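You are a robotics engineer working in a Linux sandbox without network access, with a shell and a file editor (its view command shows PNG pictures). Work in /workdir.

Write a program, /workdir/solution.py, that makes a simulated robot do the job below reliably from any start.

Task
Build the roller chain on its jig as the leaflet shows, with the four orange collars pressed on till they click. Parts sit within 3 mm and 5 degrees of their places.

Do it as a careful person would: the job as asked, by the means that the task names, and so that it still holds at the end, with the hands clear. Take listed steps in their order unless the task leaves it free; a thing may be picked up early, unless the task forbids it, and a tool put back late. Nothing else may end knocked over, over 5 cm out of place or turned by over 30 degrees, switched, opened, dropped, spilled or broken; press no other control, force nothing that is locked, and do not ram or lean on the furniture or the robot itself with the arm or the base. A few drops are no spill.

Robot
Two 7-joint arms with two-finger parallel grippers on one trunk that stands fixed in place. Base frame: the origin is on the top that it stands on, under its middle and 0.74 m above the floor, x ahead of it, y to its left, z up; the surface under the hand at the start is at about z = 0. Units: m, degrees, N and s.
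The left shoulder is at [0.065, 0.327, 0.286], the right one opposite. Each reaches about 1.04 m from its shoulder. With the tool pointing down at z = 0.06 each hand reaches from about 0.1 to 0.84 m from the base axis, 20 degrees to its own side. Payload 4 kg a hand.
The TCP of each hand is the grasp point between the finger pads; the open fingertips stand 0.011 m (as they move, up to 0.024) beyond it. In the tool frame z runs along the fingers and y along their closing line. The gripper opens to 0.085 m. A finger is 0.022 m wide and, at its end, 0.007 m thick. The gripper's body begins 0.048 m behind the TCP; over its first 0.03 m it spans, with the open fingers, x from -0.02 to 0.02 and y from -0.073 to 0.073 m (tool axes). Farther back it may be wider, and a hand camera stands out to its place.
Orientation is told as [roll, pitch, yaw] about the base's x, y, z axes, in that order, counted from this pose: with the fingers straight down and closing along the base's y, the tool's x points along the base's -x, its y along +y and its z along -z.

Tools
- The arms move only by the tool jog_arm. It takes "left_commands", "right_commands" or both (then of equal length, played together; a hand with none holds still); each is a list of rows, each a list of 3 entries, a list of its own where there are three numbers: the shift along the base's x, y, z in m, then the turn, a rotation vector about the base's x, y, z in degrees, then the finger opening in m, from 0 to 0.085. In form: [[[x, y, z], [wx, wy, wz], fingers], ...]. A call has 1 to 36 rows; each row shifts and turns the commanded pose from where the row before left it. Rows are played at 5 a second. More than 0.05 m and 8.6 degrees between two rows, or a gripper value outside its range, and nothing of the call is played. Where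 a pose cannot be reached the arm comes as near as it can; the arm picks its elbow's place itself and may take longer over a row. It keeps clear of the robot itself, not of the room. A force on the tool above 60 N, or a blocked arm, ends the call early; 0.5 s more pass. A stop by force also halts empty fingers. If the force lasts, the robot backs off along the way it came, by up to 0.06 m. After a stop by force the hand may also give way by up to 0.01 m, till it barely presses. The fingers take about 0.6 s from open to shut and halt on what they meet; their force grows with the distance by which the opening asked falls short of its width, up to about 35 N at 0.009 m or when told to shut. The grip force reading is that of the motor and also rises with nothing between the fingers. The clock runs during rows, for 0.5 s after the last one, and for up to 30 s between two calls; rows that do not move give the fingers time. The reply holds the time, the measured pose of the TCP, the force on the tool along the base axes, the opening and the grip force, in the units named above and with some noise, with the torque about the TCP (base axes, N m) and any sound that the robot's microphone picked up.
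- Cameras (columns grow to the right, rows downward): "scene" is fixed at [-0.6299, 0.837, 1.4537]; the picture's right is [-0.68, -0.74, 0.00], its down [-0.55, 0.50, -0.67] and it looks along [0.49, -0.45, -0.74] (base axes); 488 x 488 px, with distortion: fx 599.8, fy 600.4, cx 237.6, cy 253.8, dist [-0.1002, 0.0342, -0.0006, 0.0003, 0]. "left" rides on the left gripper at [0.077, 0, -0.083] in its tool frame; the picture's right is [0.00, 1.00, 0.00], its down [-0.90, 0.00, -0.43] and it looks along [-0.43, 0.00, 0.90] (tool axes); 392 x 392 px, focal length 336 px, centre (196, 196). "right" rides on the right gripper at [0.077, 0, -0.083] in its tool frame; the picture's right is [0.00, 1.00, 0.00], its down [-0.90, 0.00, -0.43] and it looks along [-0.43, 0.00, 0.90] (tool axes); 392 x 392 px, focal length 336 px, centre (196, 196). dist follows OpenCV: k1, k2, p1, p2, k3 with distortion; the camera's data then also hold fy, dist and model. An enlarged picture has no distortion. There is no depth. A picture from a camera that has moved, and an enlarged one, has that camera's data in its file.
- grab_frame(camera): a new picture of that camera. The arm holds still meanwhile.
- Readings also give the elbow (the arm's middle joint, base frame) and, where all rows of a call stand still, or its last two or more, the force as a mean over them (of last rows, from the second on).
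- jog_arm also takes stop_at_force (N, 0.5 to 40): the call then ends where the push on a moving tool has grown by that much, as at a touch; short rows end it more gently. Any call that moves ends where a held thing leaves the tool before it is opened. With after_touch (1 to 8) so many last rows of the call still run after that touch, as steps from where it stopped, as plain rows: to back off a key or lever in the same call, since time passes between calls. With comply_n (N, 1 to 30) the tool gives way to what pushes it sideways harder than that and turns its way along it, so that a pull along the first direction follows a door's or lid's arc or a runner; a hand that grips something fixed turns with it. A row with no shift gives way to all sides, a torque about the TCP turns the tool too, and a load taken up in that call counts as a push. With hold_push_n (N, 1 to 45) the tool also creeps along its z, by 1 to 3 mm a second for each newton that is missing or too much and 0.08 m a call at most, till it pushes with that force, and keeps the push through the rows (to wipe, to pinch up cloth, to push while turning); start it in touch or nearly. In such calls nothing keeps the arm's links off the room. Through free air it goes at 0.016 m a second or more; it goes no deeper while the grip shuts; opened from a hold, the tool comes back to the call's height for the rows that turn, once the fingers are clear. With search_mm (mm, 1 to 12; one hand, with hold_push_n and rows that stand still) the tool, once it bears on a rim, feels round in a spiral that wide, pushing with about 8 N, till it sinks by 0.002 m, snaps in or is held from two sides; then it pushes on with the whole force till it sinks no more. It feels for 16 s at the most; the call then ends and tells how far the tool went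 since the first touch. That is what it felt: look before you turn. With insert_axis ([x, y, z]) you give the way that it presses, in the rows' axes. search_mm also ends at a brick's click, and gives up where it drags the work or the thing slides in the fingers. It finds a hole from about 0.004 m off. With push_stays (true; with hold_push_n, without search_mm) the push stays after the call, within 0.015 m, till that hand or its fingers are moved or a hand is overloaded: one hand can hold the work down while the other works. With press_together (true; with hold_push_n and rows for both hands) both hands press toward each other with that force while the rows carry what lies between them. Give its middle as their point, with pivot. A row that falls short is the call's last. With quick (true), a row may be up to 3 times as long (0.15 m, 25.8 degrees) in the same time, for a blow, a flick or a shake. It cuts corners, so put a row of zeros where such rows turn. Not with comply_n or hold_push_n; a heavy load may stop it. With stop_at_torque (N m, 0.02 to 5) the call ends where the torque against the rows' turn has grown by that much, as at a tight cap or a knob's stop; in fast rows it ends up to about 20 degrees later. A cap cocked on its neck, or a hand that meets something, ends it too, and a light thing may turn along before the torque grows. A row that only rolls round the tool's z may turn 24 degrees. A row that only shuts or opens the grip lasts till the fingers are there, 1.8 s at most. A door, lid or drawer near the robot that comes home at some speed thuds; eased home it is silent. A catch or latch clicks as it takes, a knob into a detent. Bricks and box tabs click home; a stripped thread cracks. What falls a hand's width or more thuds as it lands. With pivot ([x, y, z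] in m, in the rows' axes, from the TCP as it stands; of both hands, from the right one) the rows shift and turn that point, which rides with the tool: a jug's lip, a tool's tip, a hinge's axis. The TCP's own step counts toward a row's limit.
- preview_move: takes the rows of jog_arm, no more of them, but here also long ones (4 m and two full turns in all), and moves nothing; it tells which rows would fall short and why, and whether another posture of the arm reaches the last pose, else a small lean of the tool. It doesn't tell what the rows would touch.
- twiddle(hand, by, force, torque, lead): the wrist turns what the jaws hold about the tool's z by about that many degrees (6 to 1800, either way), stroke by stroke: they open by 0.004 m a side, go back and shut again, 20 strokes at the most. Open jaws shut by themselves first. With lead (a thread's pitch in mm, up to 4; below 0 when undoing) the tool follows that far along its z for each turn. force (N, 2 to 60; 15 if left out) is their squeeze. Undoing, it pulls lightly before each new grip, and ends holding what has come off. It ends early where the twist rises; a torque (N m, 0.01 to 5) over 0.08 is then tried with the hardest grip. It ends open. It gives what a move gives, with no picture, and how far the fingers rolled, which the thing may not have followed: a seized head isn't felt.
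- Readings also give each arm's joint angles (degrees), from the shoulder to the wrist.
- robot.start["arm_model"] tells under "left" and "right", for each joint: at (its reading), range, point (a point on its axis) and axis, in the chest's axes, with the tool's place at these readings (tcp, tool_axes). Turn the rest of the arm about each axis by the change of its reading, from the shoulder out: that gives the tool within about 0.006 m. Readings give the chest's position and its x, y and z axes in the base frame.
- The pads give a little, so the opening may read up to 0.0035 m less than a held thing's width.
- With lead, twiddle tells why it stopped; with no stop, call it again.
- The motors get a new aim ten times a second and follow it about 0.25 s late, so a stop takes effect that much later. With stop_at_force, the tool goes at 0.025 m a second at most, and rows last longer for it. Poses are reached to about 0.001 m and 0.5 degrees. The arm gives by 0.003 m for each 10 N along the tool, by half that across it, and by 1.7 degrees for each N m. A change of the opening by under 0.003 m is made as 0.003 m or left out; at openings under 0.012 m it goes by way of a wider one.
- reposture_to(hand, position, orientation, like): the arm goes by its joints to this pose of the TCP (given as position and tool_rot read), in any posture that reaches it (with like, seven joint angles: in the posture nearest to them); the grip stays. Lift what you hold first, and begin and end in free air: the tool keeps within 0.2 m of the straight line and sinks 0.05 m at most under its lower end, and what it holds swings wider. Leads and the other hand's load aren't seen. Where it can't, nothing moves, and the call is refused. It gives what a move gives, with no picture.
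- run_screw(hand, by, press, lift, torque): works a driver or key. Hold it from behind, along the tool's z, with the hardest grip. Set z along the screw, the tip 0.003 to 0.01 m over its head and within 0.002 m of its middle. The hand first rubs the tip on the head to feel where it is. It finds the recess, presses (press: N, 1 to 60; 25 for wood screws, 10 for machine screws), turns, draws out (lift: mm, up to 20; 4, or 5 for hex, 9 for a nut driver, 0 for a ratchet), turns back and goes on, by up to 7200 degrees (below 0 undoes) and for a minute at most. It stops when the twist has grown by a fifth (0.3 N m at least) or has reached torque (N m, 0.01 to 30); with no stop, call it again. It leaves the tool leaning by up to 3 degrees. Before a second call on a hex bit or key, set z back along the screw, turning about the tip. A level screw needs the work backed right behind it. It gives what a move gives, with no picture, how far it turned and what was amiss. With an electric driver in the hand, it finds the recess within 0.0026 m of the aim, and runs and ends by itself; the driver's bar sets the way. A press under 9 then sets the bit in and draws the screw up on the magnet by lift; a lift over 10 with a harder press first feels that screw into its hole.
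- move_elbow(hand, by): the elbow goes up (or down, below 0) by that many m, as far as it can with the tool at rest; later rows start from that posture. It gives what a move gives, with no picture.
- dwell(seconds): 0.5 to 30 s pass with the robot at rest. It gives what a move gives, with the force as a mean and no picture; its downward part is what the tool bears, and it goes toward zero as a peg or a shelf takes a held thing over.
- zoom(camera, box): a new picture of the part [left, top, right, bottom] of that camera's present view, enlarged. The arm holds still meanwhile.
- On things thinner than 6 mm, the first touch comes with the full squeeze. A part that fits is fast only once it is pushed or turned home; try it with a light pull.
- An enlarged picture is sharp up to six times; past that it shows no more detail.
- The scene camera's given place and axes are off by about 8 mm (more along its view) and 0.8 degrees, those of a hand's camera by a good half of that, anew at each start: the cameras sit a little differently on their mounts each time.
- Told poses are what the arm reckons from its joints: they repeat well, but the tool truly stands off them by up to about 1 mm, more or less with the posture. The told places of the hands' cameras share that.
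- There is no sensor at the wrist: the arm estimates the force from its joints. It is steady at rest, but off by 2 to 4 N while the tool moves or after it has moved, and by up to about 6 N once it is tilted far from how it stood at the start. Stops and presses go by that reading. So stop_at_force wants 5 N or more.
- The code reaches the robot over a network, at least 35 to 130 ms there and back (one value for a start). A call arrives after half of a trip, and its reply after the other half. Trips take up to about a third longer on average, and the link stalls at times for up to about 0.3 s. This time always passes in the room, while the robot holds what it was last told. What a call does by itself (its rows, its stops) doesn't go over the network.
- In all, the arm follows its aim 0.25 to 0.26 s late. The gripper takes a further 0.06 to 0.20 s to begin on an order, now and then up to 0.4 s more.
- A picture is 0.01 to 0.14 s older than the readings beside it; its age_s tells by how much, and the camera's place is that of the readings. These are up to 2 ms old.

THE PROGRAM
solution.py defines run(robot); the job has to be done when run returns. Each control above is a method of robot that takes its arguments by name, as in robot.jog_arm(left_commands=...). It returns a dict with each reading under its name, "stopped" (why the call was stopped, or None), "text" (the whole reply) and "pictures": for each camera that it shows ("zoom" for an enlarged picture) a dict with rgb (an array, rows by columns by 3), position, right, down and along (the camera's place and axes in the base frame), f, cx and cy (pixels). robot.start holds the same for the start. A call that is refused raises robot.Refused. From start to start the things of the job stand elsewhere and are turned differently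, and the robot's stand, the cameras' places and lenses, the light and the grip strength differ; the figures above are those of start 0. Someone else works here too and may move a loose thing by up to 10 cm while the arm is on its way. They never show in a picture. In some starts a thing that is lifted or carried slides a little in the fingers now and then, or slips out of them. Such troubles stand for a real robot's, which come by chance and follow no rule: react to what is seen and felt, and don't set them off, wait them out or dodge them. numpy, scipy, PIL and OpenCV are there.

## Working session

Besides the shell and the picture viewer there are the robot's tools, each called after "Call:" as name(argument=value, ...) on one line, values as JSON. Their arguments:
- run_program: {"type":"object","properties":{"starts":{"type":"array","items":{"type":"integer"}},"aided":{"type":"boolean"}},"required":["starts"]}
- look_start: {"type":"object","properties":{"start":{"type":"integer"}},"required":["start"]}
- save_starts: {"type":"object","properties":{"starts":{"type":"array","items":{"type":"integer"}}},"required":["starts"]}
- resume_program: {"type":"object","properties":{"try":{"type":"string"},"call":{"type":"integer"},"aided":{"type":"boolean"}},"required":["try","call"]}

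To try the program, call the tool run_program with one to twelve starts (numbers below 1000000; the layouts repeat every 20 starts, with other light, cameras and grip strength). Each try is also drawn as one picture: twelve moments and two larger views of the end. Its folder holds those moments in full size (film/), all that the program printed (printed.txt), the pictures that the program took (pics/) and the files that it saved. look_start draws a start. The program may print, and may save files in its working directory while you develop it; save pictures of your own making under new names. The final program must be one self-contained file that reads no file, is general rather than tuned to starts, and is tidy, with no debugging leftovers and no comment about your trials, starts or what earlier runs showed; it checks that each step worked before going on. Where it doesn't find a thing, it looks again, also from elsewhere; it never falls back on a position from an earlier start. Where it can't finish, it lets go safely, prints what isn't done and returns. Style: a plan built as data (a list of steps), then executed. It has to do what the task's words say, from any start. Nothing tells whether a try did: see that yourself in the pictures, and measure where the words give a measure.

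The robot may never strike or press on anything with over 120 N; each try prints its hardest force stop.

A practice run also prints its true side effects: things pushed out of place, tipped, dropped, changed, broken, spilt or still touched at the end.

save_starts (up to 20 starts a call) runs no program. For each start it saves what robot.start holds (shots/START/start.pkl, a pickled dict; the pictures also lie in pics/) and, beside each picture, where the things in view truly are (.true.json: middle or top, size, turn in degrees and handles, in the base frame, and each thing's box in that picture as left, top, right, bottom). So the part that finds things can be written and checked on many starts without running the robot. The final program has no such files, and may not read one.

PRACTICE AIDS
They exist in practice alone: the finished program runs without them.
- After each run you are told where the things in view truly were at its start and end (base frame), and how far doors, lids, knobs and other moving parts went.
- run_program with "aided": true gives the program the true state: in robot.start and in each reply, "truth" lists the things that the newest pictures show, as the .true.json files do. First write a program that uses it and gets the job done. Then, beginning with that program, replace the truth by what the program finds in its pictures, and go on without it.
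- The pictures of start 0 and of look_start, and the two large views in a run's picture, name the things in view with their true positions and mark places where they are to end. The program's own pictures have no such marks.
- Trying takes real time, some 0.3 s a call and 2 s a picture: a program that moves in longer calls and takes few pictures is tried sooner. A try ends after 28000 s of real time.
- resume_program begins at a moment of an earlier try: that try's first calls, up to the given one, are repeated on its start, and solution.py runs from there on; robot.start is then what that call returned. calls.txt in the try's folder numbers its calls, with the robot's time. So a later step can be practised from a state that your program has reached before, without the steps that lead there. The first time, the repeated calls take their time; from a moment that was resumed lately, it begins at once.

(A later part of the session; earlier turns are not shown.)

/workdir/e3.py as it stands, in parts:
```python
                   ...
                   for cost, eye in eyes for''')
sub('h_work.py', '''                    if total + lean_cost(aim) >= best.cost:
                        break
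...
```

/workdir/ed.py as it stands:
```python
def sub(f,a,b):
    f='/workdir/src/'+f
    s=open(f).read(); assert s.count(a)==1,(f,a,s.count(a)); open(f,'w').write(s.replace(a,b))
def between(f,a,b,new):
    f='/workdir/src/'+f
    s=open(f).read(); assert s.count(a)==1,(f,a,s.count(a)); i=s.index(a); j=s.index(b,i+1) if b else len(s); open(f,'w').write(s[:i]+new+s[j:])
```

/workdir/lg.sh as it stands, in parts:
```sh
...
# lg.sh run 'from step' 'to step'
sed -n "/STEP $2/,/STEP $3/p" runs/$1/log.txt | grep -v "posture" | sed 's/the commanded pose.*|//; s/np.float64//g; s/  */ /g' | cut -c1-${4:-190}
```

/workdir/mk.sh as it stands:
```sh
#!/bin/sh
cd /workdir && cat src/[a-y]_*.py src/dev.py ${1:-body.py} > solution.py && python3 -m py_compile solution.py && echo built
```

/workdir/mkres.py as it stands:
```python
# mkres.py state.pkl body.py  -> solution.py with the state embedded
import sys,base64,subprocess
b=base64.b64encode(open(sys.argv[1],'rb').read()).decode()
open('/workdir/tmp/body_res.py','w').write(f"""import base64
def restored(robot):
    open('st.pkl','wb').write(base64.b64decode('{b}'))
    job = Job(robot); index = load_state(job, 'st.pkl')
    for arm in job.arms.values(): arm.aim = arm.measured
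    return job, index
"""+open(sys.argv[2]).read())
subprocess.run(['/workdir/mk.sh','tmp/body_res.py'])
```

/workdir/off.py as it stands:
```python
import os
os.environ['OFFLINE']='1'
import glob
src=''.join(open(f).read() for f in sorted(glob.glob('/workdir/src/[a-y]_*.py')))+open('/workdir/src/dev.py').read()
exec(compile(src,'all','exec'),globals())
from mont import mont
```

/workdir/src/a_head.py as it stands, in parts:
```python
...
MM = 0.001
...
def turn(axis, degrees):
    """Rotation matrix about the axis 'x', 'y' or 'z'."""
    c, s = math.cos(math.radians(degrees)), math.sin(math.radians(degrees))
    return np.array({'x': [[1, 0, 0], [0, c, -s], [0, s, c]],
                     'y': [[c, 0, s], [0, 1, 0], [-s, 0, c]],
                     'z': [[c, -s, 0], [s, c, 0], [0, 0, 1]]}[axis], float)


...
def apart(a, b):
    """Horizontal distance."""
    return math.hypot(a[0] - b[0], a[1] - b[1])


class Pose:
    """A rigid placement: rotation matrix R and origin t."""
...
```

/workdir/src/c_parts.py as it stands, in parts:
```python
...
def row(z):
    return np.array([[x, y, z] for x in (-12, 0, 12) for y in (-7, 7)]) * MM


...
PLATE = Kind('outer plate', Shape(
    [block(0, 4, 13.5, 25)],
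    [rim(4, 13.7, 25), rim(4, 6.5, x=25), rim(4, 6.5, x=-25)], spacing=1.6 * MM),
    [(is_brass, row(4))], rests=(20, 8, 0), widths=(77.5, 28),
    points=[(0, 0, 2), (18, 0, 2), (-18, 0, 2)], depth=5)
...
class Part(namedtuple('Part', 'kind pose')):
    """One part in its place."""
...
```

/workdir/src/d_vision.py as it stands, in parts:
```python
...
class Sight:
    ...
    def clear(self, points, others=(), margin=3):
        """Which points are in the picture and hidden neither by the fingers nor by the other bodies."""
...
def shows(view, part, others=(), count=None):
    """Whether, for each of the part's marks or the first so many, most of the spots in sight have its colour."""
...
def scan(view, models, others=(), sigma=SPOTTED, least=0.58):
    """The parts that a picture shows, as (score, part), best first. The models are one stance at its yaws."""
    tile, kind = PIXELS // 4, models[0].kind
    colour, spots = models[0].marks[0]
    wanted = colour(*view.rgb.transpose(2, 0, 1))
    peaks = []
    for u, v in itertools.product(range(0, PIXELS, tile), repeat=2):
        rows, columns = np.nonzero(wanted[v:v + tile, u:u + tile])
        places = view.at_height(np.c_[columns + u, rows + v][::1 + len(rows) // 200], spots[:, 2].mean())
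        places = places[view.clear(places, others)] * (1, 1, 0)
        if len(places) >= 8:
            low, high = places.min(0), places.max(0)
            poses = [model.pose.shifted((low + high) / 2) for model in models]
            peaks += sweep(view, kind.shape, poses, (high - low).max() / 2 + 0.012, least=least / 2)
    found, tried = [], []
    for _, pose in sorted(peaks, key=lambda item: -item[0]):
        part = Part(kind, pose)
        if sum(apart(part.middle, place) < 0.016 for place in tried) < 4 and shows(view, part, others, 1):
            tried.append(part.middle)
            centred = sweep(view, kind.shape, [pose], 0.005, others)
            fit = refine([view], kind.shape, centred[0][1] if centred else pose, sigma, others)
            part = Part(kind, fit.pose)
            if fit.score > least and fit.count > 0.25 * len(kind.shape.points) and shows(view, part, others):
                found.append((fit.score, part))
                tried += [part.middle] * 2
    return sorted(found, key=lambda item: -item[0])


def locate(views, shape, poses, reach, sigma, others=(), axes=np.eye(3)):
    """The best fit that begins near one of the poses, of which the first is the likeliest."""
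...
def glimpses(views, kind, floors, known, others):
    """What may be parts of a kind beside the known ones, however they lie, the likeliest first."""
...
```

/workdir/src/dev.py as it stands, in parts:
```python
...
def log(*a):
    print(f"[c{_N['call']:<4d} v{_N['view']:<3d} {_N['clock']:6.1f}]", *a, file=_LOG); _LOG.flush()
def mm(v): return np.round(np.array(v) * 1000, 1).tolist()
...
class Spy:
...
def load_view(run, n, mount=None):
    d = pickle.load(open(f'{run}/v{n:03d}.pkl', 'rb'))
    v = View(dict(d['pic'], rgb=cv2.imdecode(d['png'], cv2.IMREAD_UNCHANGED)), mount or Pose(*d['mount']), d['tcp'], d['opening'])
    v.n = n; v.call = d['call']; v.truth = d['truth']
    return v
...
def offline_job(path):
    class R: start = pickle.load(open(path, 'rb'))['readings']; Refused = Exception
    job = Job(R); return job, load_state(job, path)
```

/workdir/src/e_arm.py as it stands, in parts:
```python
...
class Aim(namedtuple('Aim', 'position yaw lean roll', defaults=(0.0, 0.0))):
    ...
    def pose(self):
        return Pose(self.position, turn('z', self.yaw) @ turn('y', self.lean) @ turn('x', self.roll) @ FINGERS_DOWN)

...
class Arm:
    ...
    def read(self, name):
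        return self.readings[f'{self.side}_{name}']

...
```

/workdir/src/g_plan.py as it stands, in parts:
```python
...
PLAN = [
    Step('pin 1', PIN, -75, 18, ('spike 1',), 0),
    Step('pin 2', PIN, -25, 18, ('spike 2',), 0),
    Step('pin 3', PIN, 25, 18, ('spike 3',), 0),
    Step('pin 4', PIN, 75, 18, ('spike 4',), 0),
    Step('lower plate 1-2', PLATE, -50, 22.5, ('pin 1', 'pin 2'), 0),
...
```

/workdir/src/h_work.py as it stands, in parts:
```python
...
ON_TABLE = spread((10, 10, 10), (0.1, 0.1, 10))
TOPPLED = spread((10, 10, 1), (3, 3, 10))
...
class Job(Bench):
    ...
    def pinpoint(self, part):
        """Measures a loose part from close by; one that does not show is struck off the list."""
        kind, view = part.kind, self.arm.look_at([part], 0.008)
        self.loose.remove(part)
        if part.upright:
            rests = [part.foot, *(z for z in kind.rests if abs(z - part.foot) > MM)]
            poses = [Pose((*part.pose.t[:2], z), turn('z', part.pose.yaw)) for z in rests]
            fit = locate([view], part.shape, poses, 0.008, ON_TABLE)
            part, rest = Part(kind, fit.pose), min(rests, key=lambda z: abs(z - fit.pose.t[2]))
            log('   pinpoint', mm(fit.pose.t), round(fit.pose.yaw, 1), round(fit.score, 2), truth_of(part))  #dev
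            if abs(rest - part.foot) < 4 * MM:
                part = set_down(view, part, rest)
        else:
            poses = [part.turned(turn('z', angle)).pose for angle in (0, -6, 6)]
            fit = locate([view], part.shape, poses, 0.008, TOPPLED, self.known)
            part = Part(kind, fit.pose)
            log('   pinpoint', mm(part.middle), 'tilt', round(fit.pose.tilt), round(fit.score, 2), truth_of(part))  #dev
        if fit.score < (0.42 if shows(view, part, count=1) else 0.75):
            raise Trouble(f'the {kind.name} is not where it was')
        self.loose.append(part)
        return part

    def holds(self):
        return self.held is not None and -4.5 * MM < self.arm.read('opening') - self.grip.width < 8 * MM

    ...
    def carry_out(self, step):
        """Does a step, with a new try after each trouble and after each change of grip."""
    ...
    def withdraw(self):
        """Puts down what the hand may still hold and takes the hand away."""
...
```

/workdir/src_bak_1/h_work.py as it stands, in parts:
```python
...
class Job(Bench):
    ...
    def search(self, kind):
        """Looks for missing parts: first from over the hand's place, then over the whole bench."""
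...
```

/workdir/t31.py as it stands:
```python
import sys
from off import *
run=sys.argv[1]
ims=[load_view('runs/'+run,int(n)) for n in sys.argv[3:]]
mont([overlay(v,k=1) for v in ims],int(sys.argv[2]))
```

```bash
cd /workdir && grep -v posture runs/024_start60/log.txt | grep -B14 -A12 "did not go home" | sed 's/  */ /g; s/np.float64//g; s/the commanded pose.*|//' | cut -c1-200 | head -40;  grep -v posture runs/024_start62/log.txt | grep -B5 -A1 "not where it was" | sed 's/  */ /g; s/np.float64//g; s/the commanded pose.*|//' | cut -c1-200 | head -40
```

```text
[c339 v121 734.1] inspect 0.88 159 [-0.2, -0.2, -0.7] 0.3 0.0 err[0.7, 0.1, -0.1] tilt 0
[c339 v121 734.1] STEP collar 3 264
[c339 v121 734.1] grasp 7.3 left <[358.8, 400.0, 35.5] y-120.0 l0.0 r0.0> tilt 0 [0.0, 0.0, 4.5] 20.0 42.0 270
[c341 v122 742.7] pinpoint [358.1, 401.2, 9.3] 0.0 0.92 err[88.1, 206.2, -53.2] tilt 0
[c343 v123 744.8] pinpoint [358.3, 401.5, 9.3] 0.0 0.9 err[88.3, 206.5, -53.2] tilt 0
[c344 v123 747.5] at [0.1, -0.0, -0.6] None
[c345 v123 749.0] gripped 20.0 34.7 [0.5, -0.7, 1.4]
[c346 v123 751.2] seating 4.3 <[270.1, 94.6, 87.6] y-119.7 l0.0 r-0.3>
[c348 v124 755.9] held 0.82 147 moved [-0.0, -0.3, -5.7] [ 0.3 0.6 -0. ] blend 0.1 err[-0.2, -50.6, 32.6] tilt 0
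[c349 v125 755.9] support pin 3 0.92 104 [25.1, 0.1, 65.6] 0.1
[c351 v126 758.3] held 0.83 147 moved [-0.0, 0.0, 0.0] [-0.1 0.1 -0. ] blend 0.1 err[1.3, -49.5, 11.1] tilt 0
[c352 v126 760.2] start [0.3, 0.4, 6.4] [1.5, 0.6, 0.2]
[c353 v126 764.0] > jog_arm stopped in row 16 (left hand): the force on the tool changed by as much as was asked;  [271.6, 94.7, 85.6]
[c353 v126 764.0] end [0.4, -0.2, 3.7] [-0.4, 1.3, 2.0] [-0.28, -0.03, 0.05] 20.0 False
[c353 v126 764.0] RETRY collar 3 the collar did not go home
[c355 v126 767.0] seating inf None
[c356 v127 767.0] held 0.81 147 moved [-0.0, -0.0, 0.0] [ 0. -0.1 0. ] blend 0.0 err[1.7, -50.4, 31.2] tilt 0
[c356 v127 767.0] clearing 5.5 <[380.3, 79.9, 24.4] y-120.0 l0.0 r0.0> 305 tilt 1 282
[c359 v127 784.5] put [-0.3, -0.0, 0.0] err[109.7, -65.0, -57.6] tilt 0
[c363 v128 790.7] identify [379.7, 80.0, 9.4] [((0.72), 3, [380.1, 80.0, 5.7]), ((0.71), 3, [380.2, 80.0, 5.7]), ((0.56), 177, [380.1, 80.1, 8.8])]
[c365 v129 798.2] triangulate 0.8 [380.2, 80.1, 3.8] 1 foot -0.9 err[110.2, -64.9, -63.2] tilt 0
[c365 v129 798.2] grasp 4.4 left <[380.2, 80.1, 25.9] y-150.0 l0.0 r0.0> tilt 1 [0.0, 0.0, 4.5] 20.0 42.0 297
[c367 v130 809.0] pinpoint [379.9, 79.9, -0.2] 0.1 0.91 err[109.9, -65.1, -62.7] tilt 0
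[c369 v131 811.0] pinpoint [380.1, 80.3, -0.3] 0.1 0.87 err[110.1, -64.7, -62.8] tilt 0
[c370 v131 813.8] at [0.0, 0.4, 0.3] None
[c371 v131 815.3] gripped 20.0 34.8 [-0.7, -0.2, -0.1]
[c372 v131 817.5] seating 4.0 <[270.9, 95.3, 88.5] y-150.1 l0.1 r0.2>
[c151 v59 352.0] ELBOW <[270.6, 194.8, 108.8] y179.4 l-6.0 r0.0> [ 6. 20. -29. 132. 10. 36. -42.] [0.1981, 0.3232, 0.6832]
[c153 v60 353.2] inspect 0.9 253 [0.0, 0.0, 0.7] 0.2 0.0 err[-0.5, 0.2, 0.0] tilt 0
[c153 v60 353.2] STEP pin 4 208
[c153 v60 353.2] grasp 18.2 left <[296.8, 513.7, 54.0] y150.0 l-3.0 r0.0> tilt 0 [0.0, 0.0, 34.0] 12.0 21.0 225
[c155 v61 373.5] pinpoint [296.0, 514.1, 10.4] -0.0 0.66 err[-0.0, 0.1, 0.4] tilt 0
[c155 v61 373.5] RETRY pin 4 the pin is not where it was
[c162 v65 378.3] search pin [([296.2, 514.2, 32.4], 1), ([281.4, 377.2, 27.4], 91)] 263
[c164 v66 410.1] identify [296.2, 514.2, 32.4] [((0.96), 0, [296.3, 514.2, 34.4]), ((0.96), 0, [296.3, 514.2, 34.4]), ((0.36), 92, [287.7, 514.3, 9.8])]
[c166 v67 423.9] triangulate 0.92 [296.3, 514.2, 35.4] 0 foot 11.4 err[0.3, 0.2, 1.4] tilt 0
[c166 v67 423.9] grasp 15.5 left <[297.2, 513.7, 54.0] y150.0 l-6.0 r0.0> tilt 0 [0.0, 0.0, 34.0] 12.0 34.0 294
[c168 v68 445.4] pinpoint [295.8, 514.1, 10.1] -0.0 0.64 err[-0.2, 0.1, 0.1] tilt 0
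[c168 v68 445.4] RETRY pin 4 the pin is not where it was
[c175 v72 450.7] search pin [([296.3, 514.0, 32.2], 0), ([314.0, 483.0, 26.8], 2), ([281.2, 376.4, 25.3], 90)] 333
```

```bash
cd /workdir && grep -v posture runs/024_start62/log.txt | grep -A12 "c175 " | sed 's/  */ /g; s/np.float64//g' | cut -c1-170; python3 t31.py 024_start62 3 60 67 65; cat tmp/t33.txt
```

```text
[c175 v72 450.7] search pin [([296.3, 514.0, 32.2], 0), ([314.0, 483.0, 26.8], 2), ([281.2, 376.4, 25.3], 90)] 333
[c177 v73 482.5] identify [296.3, 514.0, 32.2] [((0.96), 0, [296.1, 514.0, 34.6]), ((0.96), 0, [296.1, 514.0, 34.6]), ((0.33), 92, [287.3, 514.0, 8.9])]
[c179 v74 496.2] triangulate 0.88 [296.2, 514.0, 34.6] 0 foot 10.6 err[0.2, 0.0, 0.6] tilt 0
[c179 v74 496.2] grasp 17.5 left <[297.1, 513.5, 54.0] y-30.0 l6.0 r0.0> tilt 0 [0.0, 0.0, 34.0] 12.0 34.0 367
[c181 v75 524.8] pinpoint [296.2, 514.1, 10.9] -0.0 0.88 err[0.2, 0.0, 0.9] tilt 0
[c183 v76 526.3] pinpoint [296.5, 513.9, 11.1] 0.9 0.88 err[0.5, -0.1, 1.1] tilt 0
[c184 v76 530.0] at [-0.6, 0.4, -0.3] None
[c185 v76 531.6] gripped 12.0 34.9 [0.3, 0.2, 0.9]
[c186 v76 533.7] seating 6.1 <[270.0, 145.3, 61.6] y28.5 l5.7 r0.1>
[c189 v77 544.3] held 0.84 163 moved [-0.1, 0.1, 0.4] [-0.1 0.2 -0. ] blend 0.3 err[-0.2, -0.1, 0.6] tilt 0
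[c190 v78 544.3] support spike 4 0.74 61 [74.8, -0.1, 35.2] 0.1
[c192 v79 547.0] held 0.84 162 moved [0.0, -0.0, -0.1] [ 0. -0.1 0. ] blend 0.1 err[0.7, 0.1, 0.7] tilt 0
[c193 v79 548.9] start [-0.9, -0.3, 20.7] [-1.4, 0.2, -0.7]
47 
49 lower plate 3-4: 32.3l+0 -> 39r-27 (38s)
50 
51 
52 lower plate 3-4: 34.3l+0 -> 40r-24 (29s)
```

View /workdir/tmp/a.png

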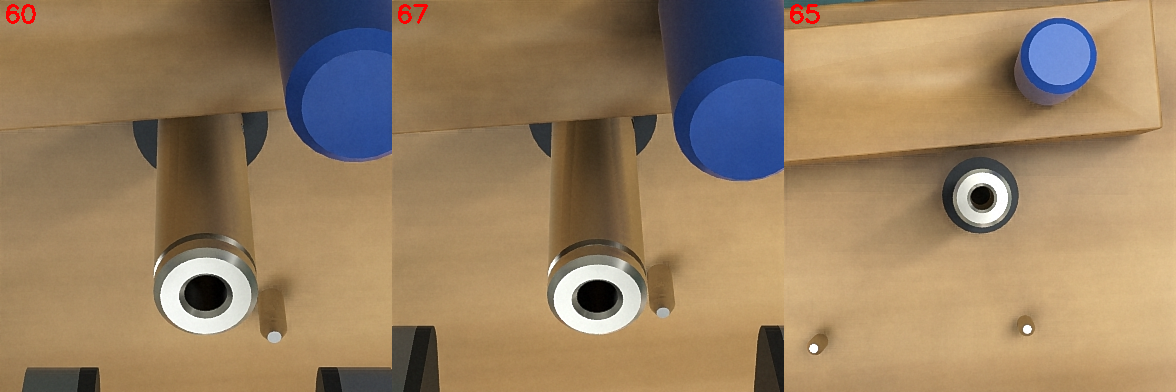

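```bash
cd /workdir && python3 - <<'E'
from ed import *
sub('h_work.py','''        self.loose.remove(part)
        if part.upright:''','''        self.loose.remove(part)
        others = self.holders + self.known
        if part.upright:''')
sub('h_work.py','0.008, ON_TABLE)','0.008, ON_TABLE, others)')
sub('h_work.py','0.008, TOPPLED, self.known)','0.008, TOPPLED, others)')
sub('h_work.py','shows(view, part, count=1)','shows(view, part, others, 1)')
E
cat > t34.py <<'E'
from off import *
import re,collections
res=collections.defaultdict(list)
for run in sys.argv[1:]:
    txt=open(run+'/log.txt').read()
    for f in glob.glob(run+'/state_*.pkl'):
        job,index=offline_job(f); step=PLAN[index]
        seg=re.search(r'STEP '+step.name+r' .*?(?=STEP|\Z)',txt,re.S)[0]
        for m in list(re.finditer(r'v(\d+) .*pinpoint \[(.*?)\] \S+ ([\d.]+)',seg))[:2]:
            pos=np.array(eval(m[2]))*MM
            parts=[p for p in job.loose if p.kind is step.kind and apart(p.pose.t,pos)<0.005 and p.upright]
            if not parts: continue
            part=parts[0]; view=load_view(run,int(m[1])-1); kind=part.kind
            others=job.holders+[p for p in job.known if p is not part]
            poses=[Pose((*part.pose.t[:2],z),turn('z',part.pose.yaw)) for z in kind.rests]
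            fit=locate([view],part.shape,poses,0.008,ON_TABLE,others)
            ok=shows(view,Part(kind,fit.pose),others,1)
            res[kind.name].append((float(m[3]),fit.score,ok,np.linalg.norm(fit.pose.t-pos)/MM))
            if not ok or fit.score<0.6: print(run[-2:],step.name,m[1],m[3],round(fit.score,2),ok,fit.count)
for k,v in res.items():
    v=np.array(v,float); print(k,len(v),'old',v[:,0].min(),v[:,0].mean().round(2),'new',v[:,1].min().round(2),v[:,1].mean().round(2),'shows',v[:,2].mean(),'shift',v[:,3].max().round(1))
E
python3 t34.py runs/024_start6[0259] runs/023_start5[0-7]; cat tmp/t33.txt
```

```text
65 inner link 4-B 118 0.06 0.06 False 228
55 inner link 4-B 83 0.84 0.86 False 113
55 inner link 4-B 84 0.83 0.85 False 101
56 inner link 2-3 83 0.02 0.03 False 275
pin 94 old 0.64 0.88 new 0.84 0.88 shows 1.0 shift 0.1
collar 94 old 0.77 0.9 new 0.77 0.9 shows 1.0 shift 0.1
outer plate 96 old 0.77 0.89 new 0.77 0.89 shows 1.0 shift 0.4
inner link 70 old 0.02 0.81 new 0.03 0.81 shows 0.9428571428571428 shift 1.9
peg 48 old 0.79 0.84 new 0.81 0.86 shows 1.0 shift 0.4
47 
49 lower plate 3-4: 32.3l+0 -> 39r-27 (38s)
50 
51 
52 lower plate 3-4: 34.3l+0 -> 40r-24 (29s)
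53 
```

```bash
cd /workdir && cat > t35.py <<'E'
from off import *
PLATE.tilts=(0,90,270)
PLATE.lying_marks=[(is_brass, np.array([[x,y,2] for x in (-20,-10,0,10,20) for y in (-13.8,13.8)])*MM)]
run='runs/024_start75'
job,index=offline_job(run+'/state_395.pkl')
job.loose=[p for p in job.loose if p.kind is not PLATE]
for first in (148,152,158,170,176,218,222,226):
    views=[load_view(run,n) for n in range(first,first+4)]
    t0=time.time()
    gl=glimpses(views,PLATE,np.array((4,16))*MM,job.known,job.stand)
    print(first,[(mm(p.middle),round(p.pose.tilt),round(p.pose.yaw)) for p in gl[:5]],round(time.time()-t0), [int(v.clear(np.array([[.271,-.204,.03]]))[0]) for v in views],flush=True)
E
python3 t35.py; cat tmp/t33.txt | tail -5
```

```text
148 [([271.0, -202.1, 17.2], 89, 19)] 10 [0, 1, 0, 0]
152 [([271.6, -204.4, 18.4], 95, 18), ([283.5, -480.0, 13.4], 8, 49), ([284.5, -444.4, 3.7], 4, 127)] 12 [0, 0, 0, 1]
158 [([215.4, -501.9, 8.9], 2, 101), ([293.0, -423.2, 29.5], 92, 58), ([299.0, -494.8, 17.5], 91, 133), ([228.3, -494.2, 20.4], 4, 142), ([284.6, -490.5, 29.3], 95, 82)] 21 [0, 0, 0, 0]
170 [([273.7, -205.6, 25.8], 84, 12), ([304.4, -485.5, 16.4], 6, 99), ([287.5, -486.0, 2.8], 5, 72)] 6 [1, 0, 0, 0]
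176 [([489.4, -145.4, 29.6], 89, 121)] 6 [0, 0, 0, 0]
218 [] 6 [0, 0, 0, 0]
222 [([36.2, 680.6, 29.6], 88, 0), ([227.0, 680.5, 29.6], 88, 0), ([244.8, 680.4, 29.6], 88, 0), ([260.9, 680.0, 17.6], 88, 0), ([62.3, 680.2, 17.6], 88, 0)] 14 [0, 0, 0, 0]
226 [] 12 [0, 0, 0, 0]
49 lower plate 3-4: 32.3l+0 -> 39r-27 (38s)
50 
51 
52 lower plate 3-4: 34.3l+0 -> 40r-24 (29s)
53 
```

```bash
cd /workdir && python3 - <<'E'
from ed import *
between('c_parts.py',"    [(is_brass, row(4))], rests","LINK = Kind","""    [(is_brass, row(4))], rests=(20, 8, 0), tilts=(0, 90, 270), widths=(77.5, 28, 4),
    points=[(0, 0, 2), (18, 0, 2), (-18, 0, 2)], depth=5, lying_marks=[(is_brass, row(2, 13.8))])
""")
between('c_parts.py',"def row(z):","def stalk",'''def row(z, side=7):
    return np.array([[x, y, z] for x in (-12, 0, 12) for y in (-side, side)]) * MM


''')
between('h_work.py',"    def holds(self):","    def check_grip",'''    def holds(self):
        opening, width = self.arm.read('opening'), self.grip.width
        return self.held is not None and max(width - 4.5 * MM, width / 3) < opening < width + 8 * MM

''')
E
grep -c INJECTED runs/024_start75/log.txt; sed -n 393,398p runs/024_start75/calls.txt
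cat > body_exp.py <<'E'
def run(robot):
    import traceback
    robot = Spy(robot)
    job, index = restored(robot)
    try:
        for step in PLAN[index:index + 1]:
            job.carry_out(step)
        log('DONE')
    except Trouble as t: log('TROUBLE', t)
    except Exception: log('CRASH', traceback.format_exc())
    job.withdraw()
E
python3 mkres.py runs/024_start75/state_395.pkl body_exp.py
```

```text
0
393 990.5 s jog_arm
394 992.0 s jog_arm
395 992.0 s zoom
396 1027.4 s jog_arm
397 1030.2 s jog_arm
398 1030.3 s zoom
built
```

Call:
resume_program(try="024_start75", call=395, aided=true)

```text
start 75: the program ran to its end; ended at 1284 s after 79 calls; force stops 0; side effects: none; picture: runs/027_start75/film.png
truly, at the start (base frame, m): chain jig middle [0.22, 0.07, 0.019], turned -90.0 degrees; chain pin middle [0.286, 0.465, 0.034], turned -83.0 degrees; chain pin middle [0.292, 0.414, 0.034], turned -13.0 degrees; chain pin middle [0.298, 0.362, 0.034], turned 57.0 degrees; chain pin middle [0.304, 0.31, 0.034], turned 127.0 degrees; carrier peg middle [0.351, 0.429, 0.04], turned 97.0 degrees; carrier peg middle [0.359, 0.36, 0.04], turned 97.0 degrees; outer plate middle [0.167, -0.233, 0.022], turned -71.0 degrees; outer plate middle [0.224, -0.213, 0.022], turned -71.0 degrees; outer plate middle [0.26, -0.319, 0.022], turned -71.0 degrees; inner link middle [0.348, -0.108, 0.015], turned -93.0 degrees; inner link middle [0.333, -0.34, 0.015], turned -94.0 degrees; inner link middle [0.423, -0.26, 0.015], turned -89.0 degrees; snap collar middle [0.232, 0.459, 0.015], turned 97.0 degrees; snap collar middle [0.238, 0.407, 0.015], turned 97.0 degrees; snap collar middle [0.244, 0.356, 0.015], turned 97.0 degrees
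truly, at the end (base frame, m): chain jig middle [0.22, 0.07, 0.019], turned -90.0 degrees; chain pin middle [0.22, -0.005, 0.042], turned 54.0 degrees; chain pin middle [0.22, 0.045, 0.042], turned 125.0 degrees; carrier peg middle [0.351, 0.429, 0.04], turned 97.0 degrees; carrier peg middle [0.359, 0.36, 0.04], turned 97.0 degrees; outer plate middle [0.22, 0.12, 0.025], turned -90.0 degrees; outer plate middle [0.221, 0.02, 0.025], turned -90.0 degrees; outer plate middle [0.22, 0.02, 0.059], turned -90.0 degrees; outer plate middle [0.22, 0.12, 0.059], turned -90.0 degrees; inner link middle [0.22, 0.17, 0.042], turned -90.0 degrees; inner link middle [0.221, -0.03, 0.042], turned -90.0 degrees; inner link middle [0.22, 0.07, 0.042], turned -90.0 degrees; snap collar middle [0.232, 0.459, 0.015], turned 97.0 degrees; snap collar middle [0.238, 0.407, 0.015], turned 97.0 degrees; snap collar middle [0.244, 0.356, 0.015], turned 97.0 degrees; snap collar middle [0.25, 0.304, 0.015], turned 97.0 degrees
upper plate 3-4: the outer plate is not where it was
```

```bash
cd /workdir && grep -v posture runs/027_start75/log.txt | sed 's/  */ /g; s/np.float64//g' | cut -c1-200; cat tmp/t33.txt | tail -8
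```

```text
[c0 v0 0.0] STEP upper plate 3-4 1
[c0 v0 0.0] grasp 43.9 right <[259.7, -314.4, 39.0] y109.5 l-24.0 r0.0> tilt 1 [0.0, 0.0, 2.0] 28.0 44.0 46
[c3 v1 1030.4] pinpoint [265.2, -309.9, 28.4] 109.8 0.23 err[-5.8, -105.9, 12.4] tilt 90
[c3 v1 1030.4] RETRY upper plate 3-4 the outer plate is not where it was
[c10 v5 1036.4] search outer plate [([270.9, -202.7, 17.9], 90)] 55
[c12 v6 1046.7] identify [270.9, -202.7, 17.9] [((0.93), 89, [267.8, -204.2, 15.1]), ((0.91), 89, [267.4, -204.4, 19.0]), ((0.71), 90, [261.5, -206.4, 20.8])]
[c14 v7 1053.5] triangulate 0.81 [269.2, -203.7, 14.7] 89 foot -0.0 err[-1.8, 0.3, -3.3] tilt 90
[c14 v7 1053.5] grasp 196.9 left <[268.3, -204.0, 33.5] y-160.9 l3.0 r0.0> tilt 89 [0.0, 0.0, 2.0] 4.0 20.0 77
[c16 v7 1076.1] ELBOW <[329.4, -580.1, 340.0] y150.1 l-0.1 r0.1> [ 84. -13. 117. 93. 12. 81. 3.] [0.065, -0.4178, 0.6981]
[c19 v8 1082.3] pinpoint [270.9, -203.6, 14.7] tilt 90 0.93 err[-0.1, 0.4, -3.3] tilt 90
[c21 v9 1084.3] pinpoint [266.8, -205.1, 14.7] tilt 90 0.92 err[-4.2, -1.1, -3.3] tilt 90
[c22 v9 1087.9] at [0.1, -0.5, 0.0] [265.8, -205.4, 33.5]
[c23 v9 1089.3] gripped 4.0 23.9 [-0.6, 1.3, 1.5]
[c24 v9 1091.4] seating inf None
[c25 v10 1091.4] held 0.92 63 moved [-7.4, -3.0, 11.8] [-0.4 -2. -0. ] blend 0.0 err[-11.5, -0.7, -15.1] tilt 90
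[c25 v10 1091.4] clearing 147.4 <[337.1, 50.1, 45.1] y-150.0 l2.0 r0.0> 240 tilt 89 116
[c28 v10 1130.2] put [0.2, -0.4, 0.2] err[-12.0, -2.5, -15.6] tilt 90
[c32 v11 1135.8] identify [330.0, 49.5, 14.4] [((0.82), 92, [338.1, 48.9, 13.9]), ((0.82), 92, [338.4, 49.3, 22.6]), ((0.0), 5, [343.6, 38.4, -2.2])]
[c34 v12 1142.4] triangulate 0.83 [338.6, 49.2, 15.2] 92 foot 1.5 err[-0.4, -0.8, 1.2] tilt 90
[c34 v12 1142.4] grasp 143.2 left <[339.5, 47.7, 22.2] y120.0 l-12.0 r0.0> tilt 92 [0.0, 0.0, 2.0] 77.5 85.0 137
[c36 v13 1161.6] pinpoint [339.2, 49.6, 15.7] tilt 90 0.82 err[0.2, -0.4, 1.7] tilt 90
[c38 v14 1163.5] pinpoint [339.2, 49.2, 16.0] tilt 91 0.86 err[0.2, -0.8, 2.0] tilt 90
[c39 v14 1166.9] at [-0.4, 0.3, 0.3] [340.1, 47.6, 24.5]
[c40 v14 1168.3] gripped 78.1 25.7 [2.2, 0.9, 0.7]
[c41 v14 1170.4] seating inf None
[c42 v15 1170.4] held 0.83 130 moved [-1.4, 0.1, 1.4] [ 1.1 -0.4 0.1] blend 0.0 err[0.2, 0.5, 1.6] tilt 90
[c42 v15 1170.4] clearing 89.2 <[399.8, -422.2, 17.3] y90.0 l54.0 r0.0> 22 tilt 23 163
[c44 v15 1206.7] ELBOW <[398.7, -422.1, 101.4] y89.9 l53.8 r-0.3> [ 47. 63. -18. 70. -73. 16. 107.] [0.3169, 0.0591, 0.4811]
[c47 v15 1213.0] put [0.6, 0.0, 0.4] err[0.5, 2.0, -0.0] tilt 24
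[c51 v15 1222.0] ELBOW <[383.1, -400.8, 113.5] y119.8 l25.8 r-0.2> [ 75. 61. 21. 48. -20. 47. 2.] [0.1639, -0.0251, 0.4861]
[c53 v16 1223.1] identify [400.5, -430.0, 11.0] [((0.95), 1, [400.1, -426.7, 2.7]), ((0.95), 1, [400.1, -426.7, 2.7]), ((0.53), 86, [385.2, -437.3, 22.7])]
[c55 v17 1229.7] triangulate 0.96 [400.1, -426.7, 3.2] 1 foot 0.9 err[0.1, 1.3, 1.2] tilt 0
[c55 v17 1229.7] grasp 8.9 right <[400.1, -426.7, 23.8] y-179.2 l0.0 r0.0> tilt 1 [0.0, 0.0, 2.0] 28.0 44.0 172
[c57 v17 1241.1] ELBOW <[329.0, 580.0, 340.3] y-120.0 l-0.1 r-0.1> [ 86. -12. 121. 93. 10. 81. -26.] [0.0692, 0.4121, 0.6991]
[c58 v17 1242.2] STRAIGHTEN [83.5, -12.8, 117.1, 93.3, 11.7, 81.1, 2.5]
[c62 v18 1252.8] pinpoint [400.2, -427.8, 0.1] 0.8 0.96 err[0.2, 0.2, 0.1] tilt 0
[c64 v19 1254.9] pinpoint [400.4, -427.7, 0.7] 0.8 0.89 err[0.4, 0.3, 0.7] tilt 0
[c65 v19 1257.5] at [-0.5, 0.8, -0.9] [400.3, -427.7, 23.8]
[c66 v19 1259.0] gripped 27.9 27.2 [0.8, 1.1, 1.1]
[c67 v19 1261.2] seating 2.7 <[219.5, 19.7, 80.2] y-89.9 l0.2 r0.0>
[c69 v20 1266.3] held 0.88 125 moved [-0.0, -0.7, -0.3] [0.2 0.1 0.2] blend 0.0 err[0.8, 0.6, 0.7] tilt 0
[c70 v21 1266.3] support pin 3 0.86 110 [25.4, 0.8, 66.5] 0.1
[c70 v21 1266.3] support pin 4 0.88 110 [75.7, 0.9, 66.3] 0.1
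[c72 v22 1269.2] held 0.92 132 moved [-0.5, -0.1, 0.6] [-0. -0.6 -0.2] blend 0.2 err[0.2, -0.4, 0.1] tilt 0
[c73 v22 1271.0] start [-0.6, 0.1, 12.2] [1.4, 0.2, -0.9]
[c74 v22 1274.2] end [0.0, -0.0, 0.6] [0.0, 0.4, 1.6] [-0.09, 0.15, 0.18] 27.9 False
[c78 v23 1279.1] inspect 0.89 114 [-0.4, -0.1, 0.1] 0.8 -0.1 err[0.9, -0.3, 0.3] tilt 0
[c78 v23 1279.1] DONE
52 lower plate 3-4: 34.3l+0 -> 40r-24 (29s)
53 
54 
55 
56 
57 
58 
59 
```

```bash
cd /workdir && python3 - <<'E'
from ed import *
sub('h_work.py',"return self.held is not None and max(width","return max(width")
E
./mk.sh
```

```text
built
```

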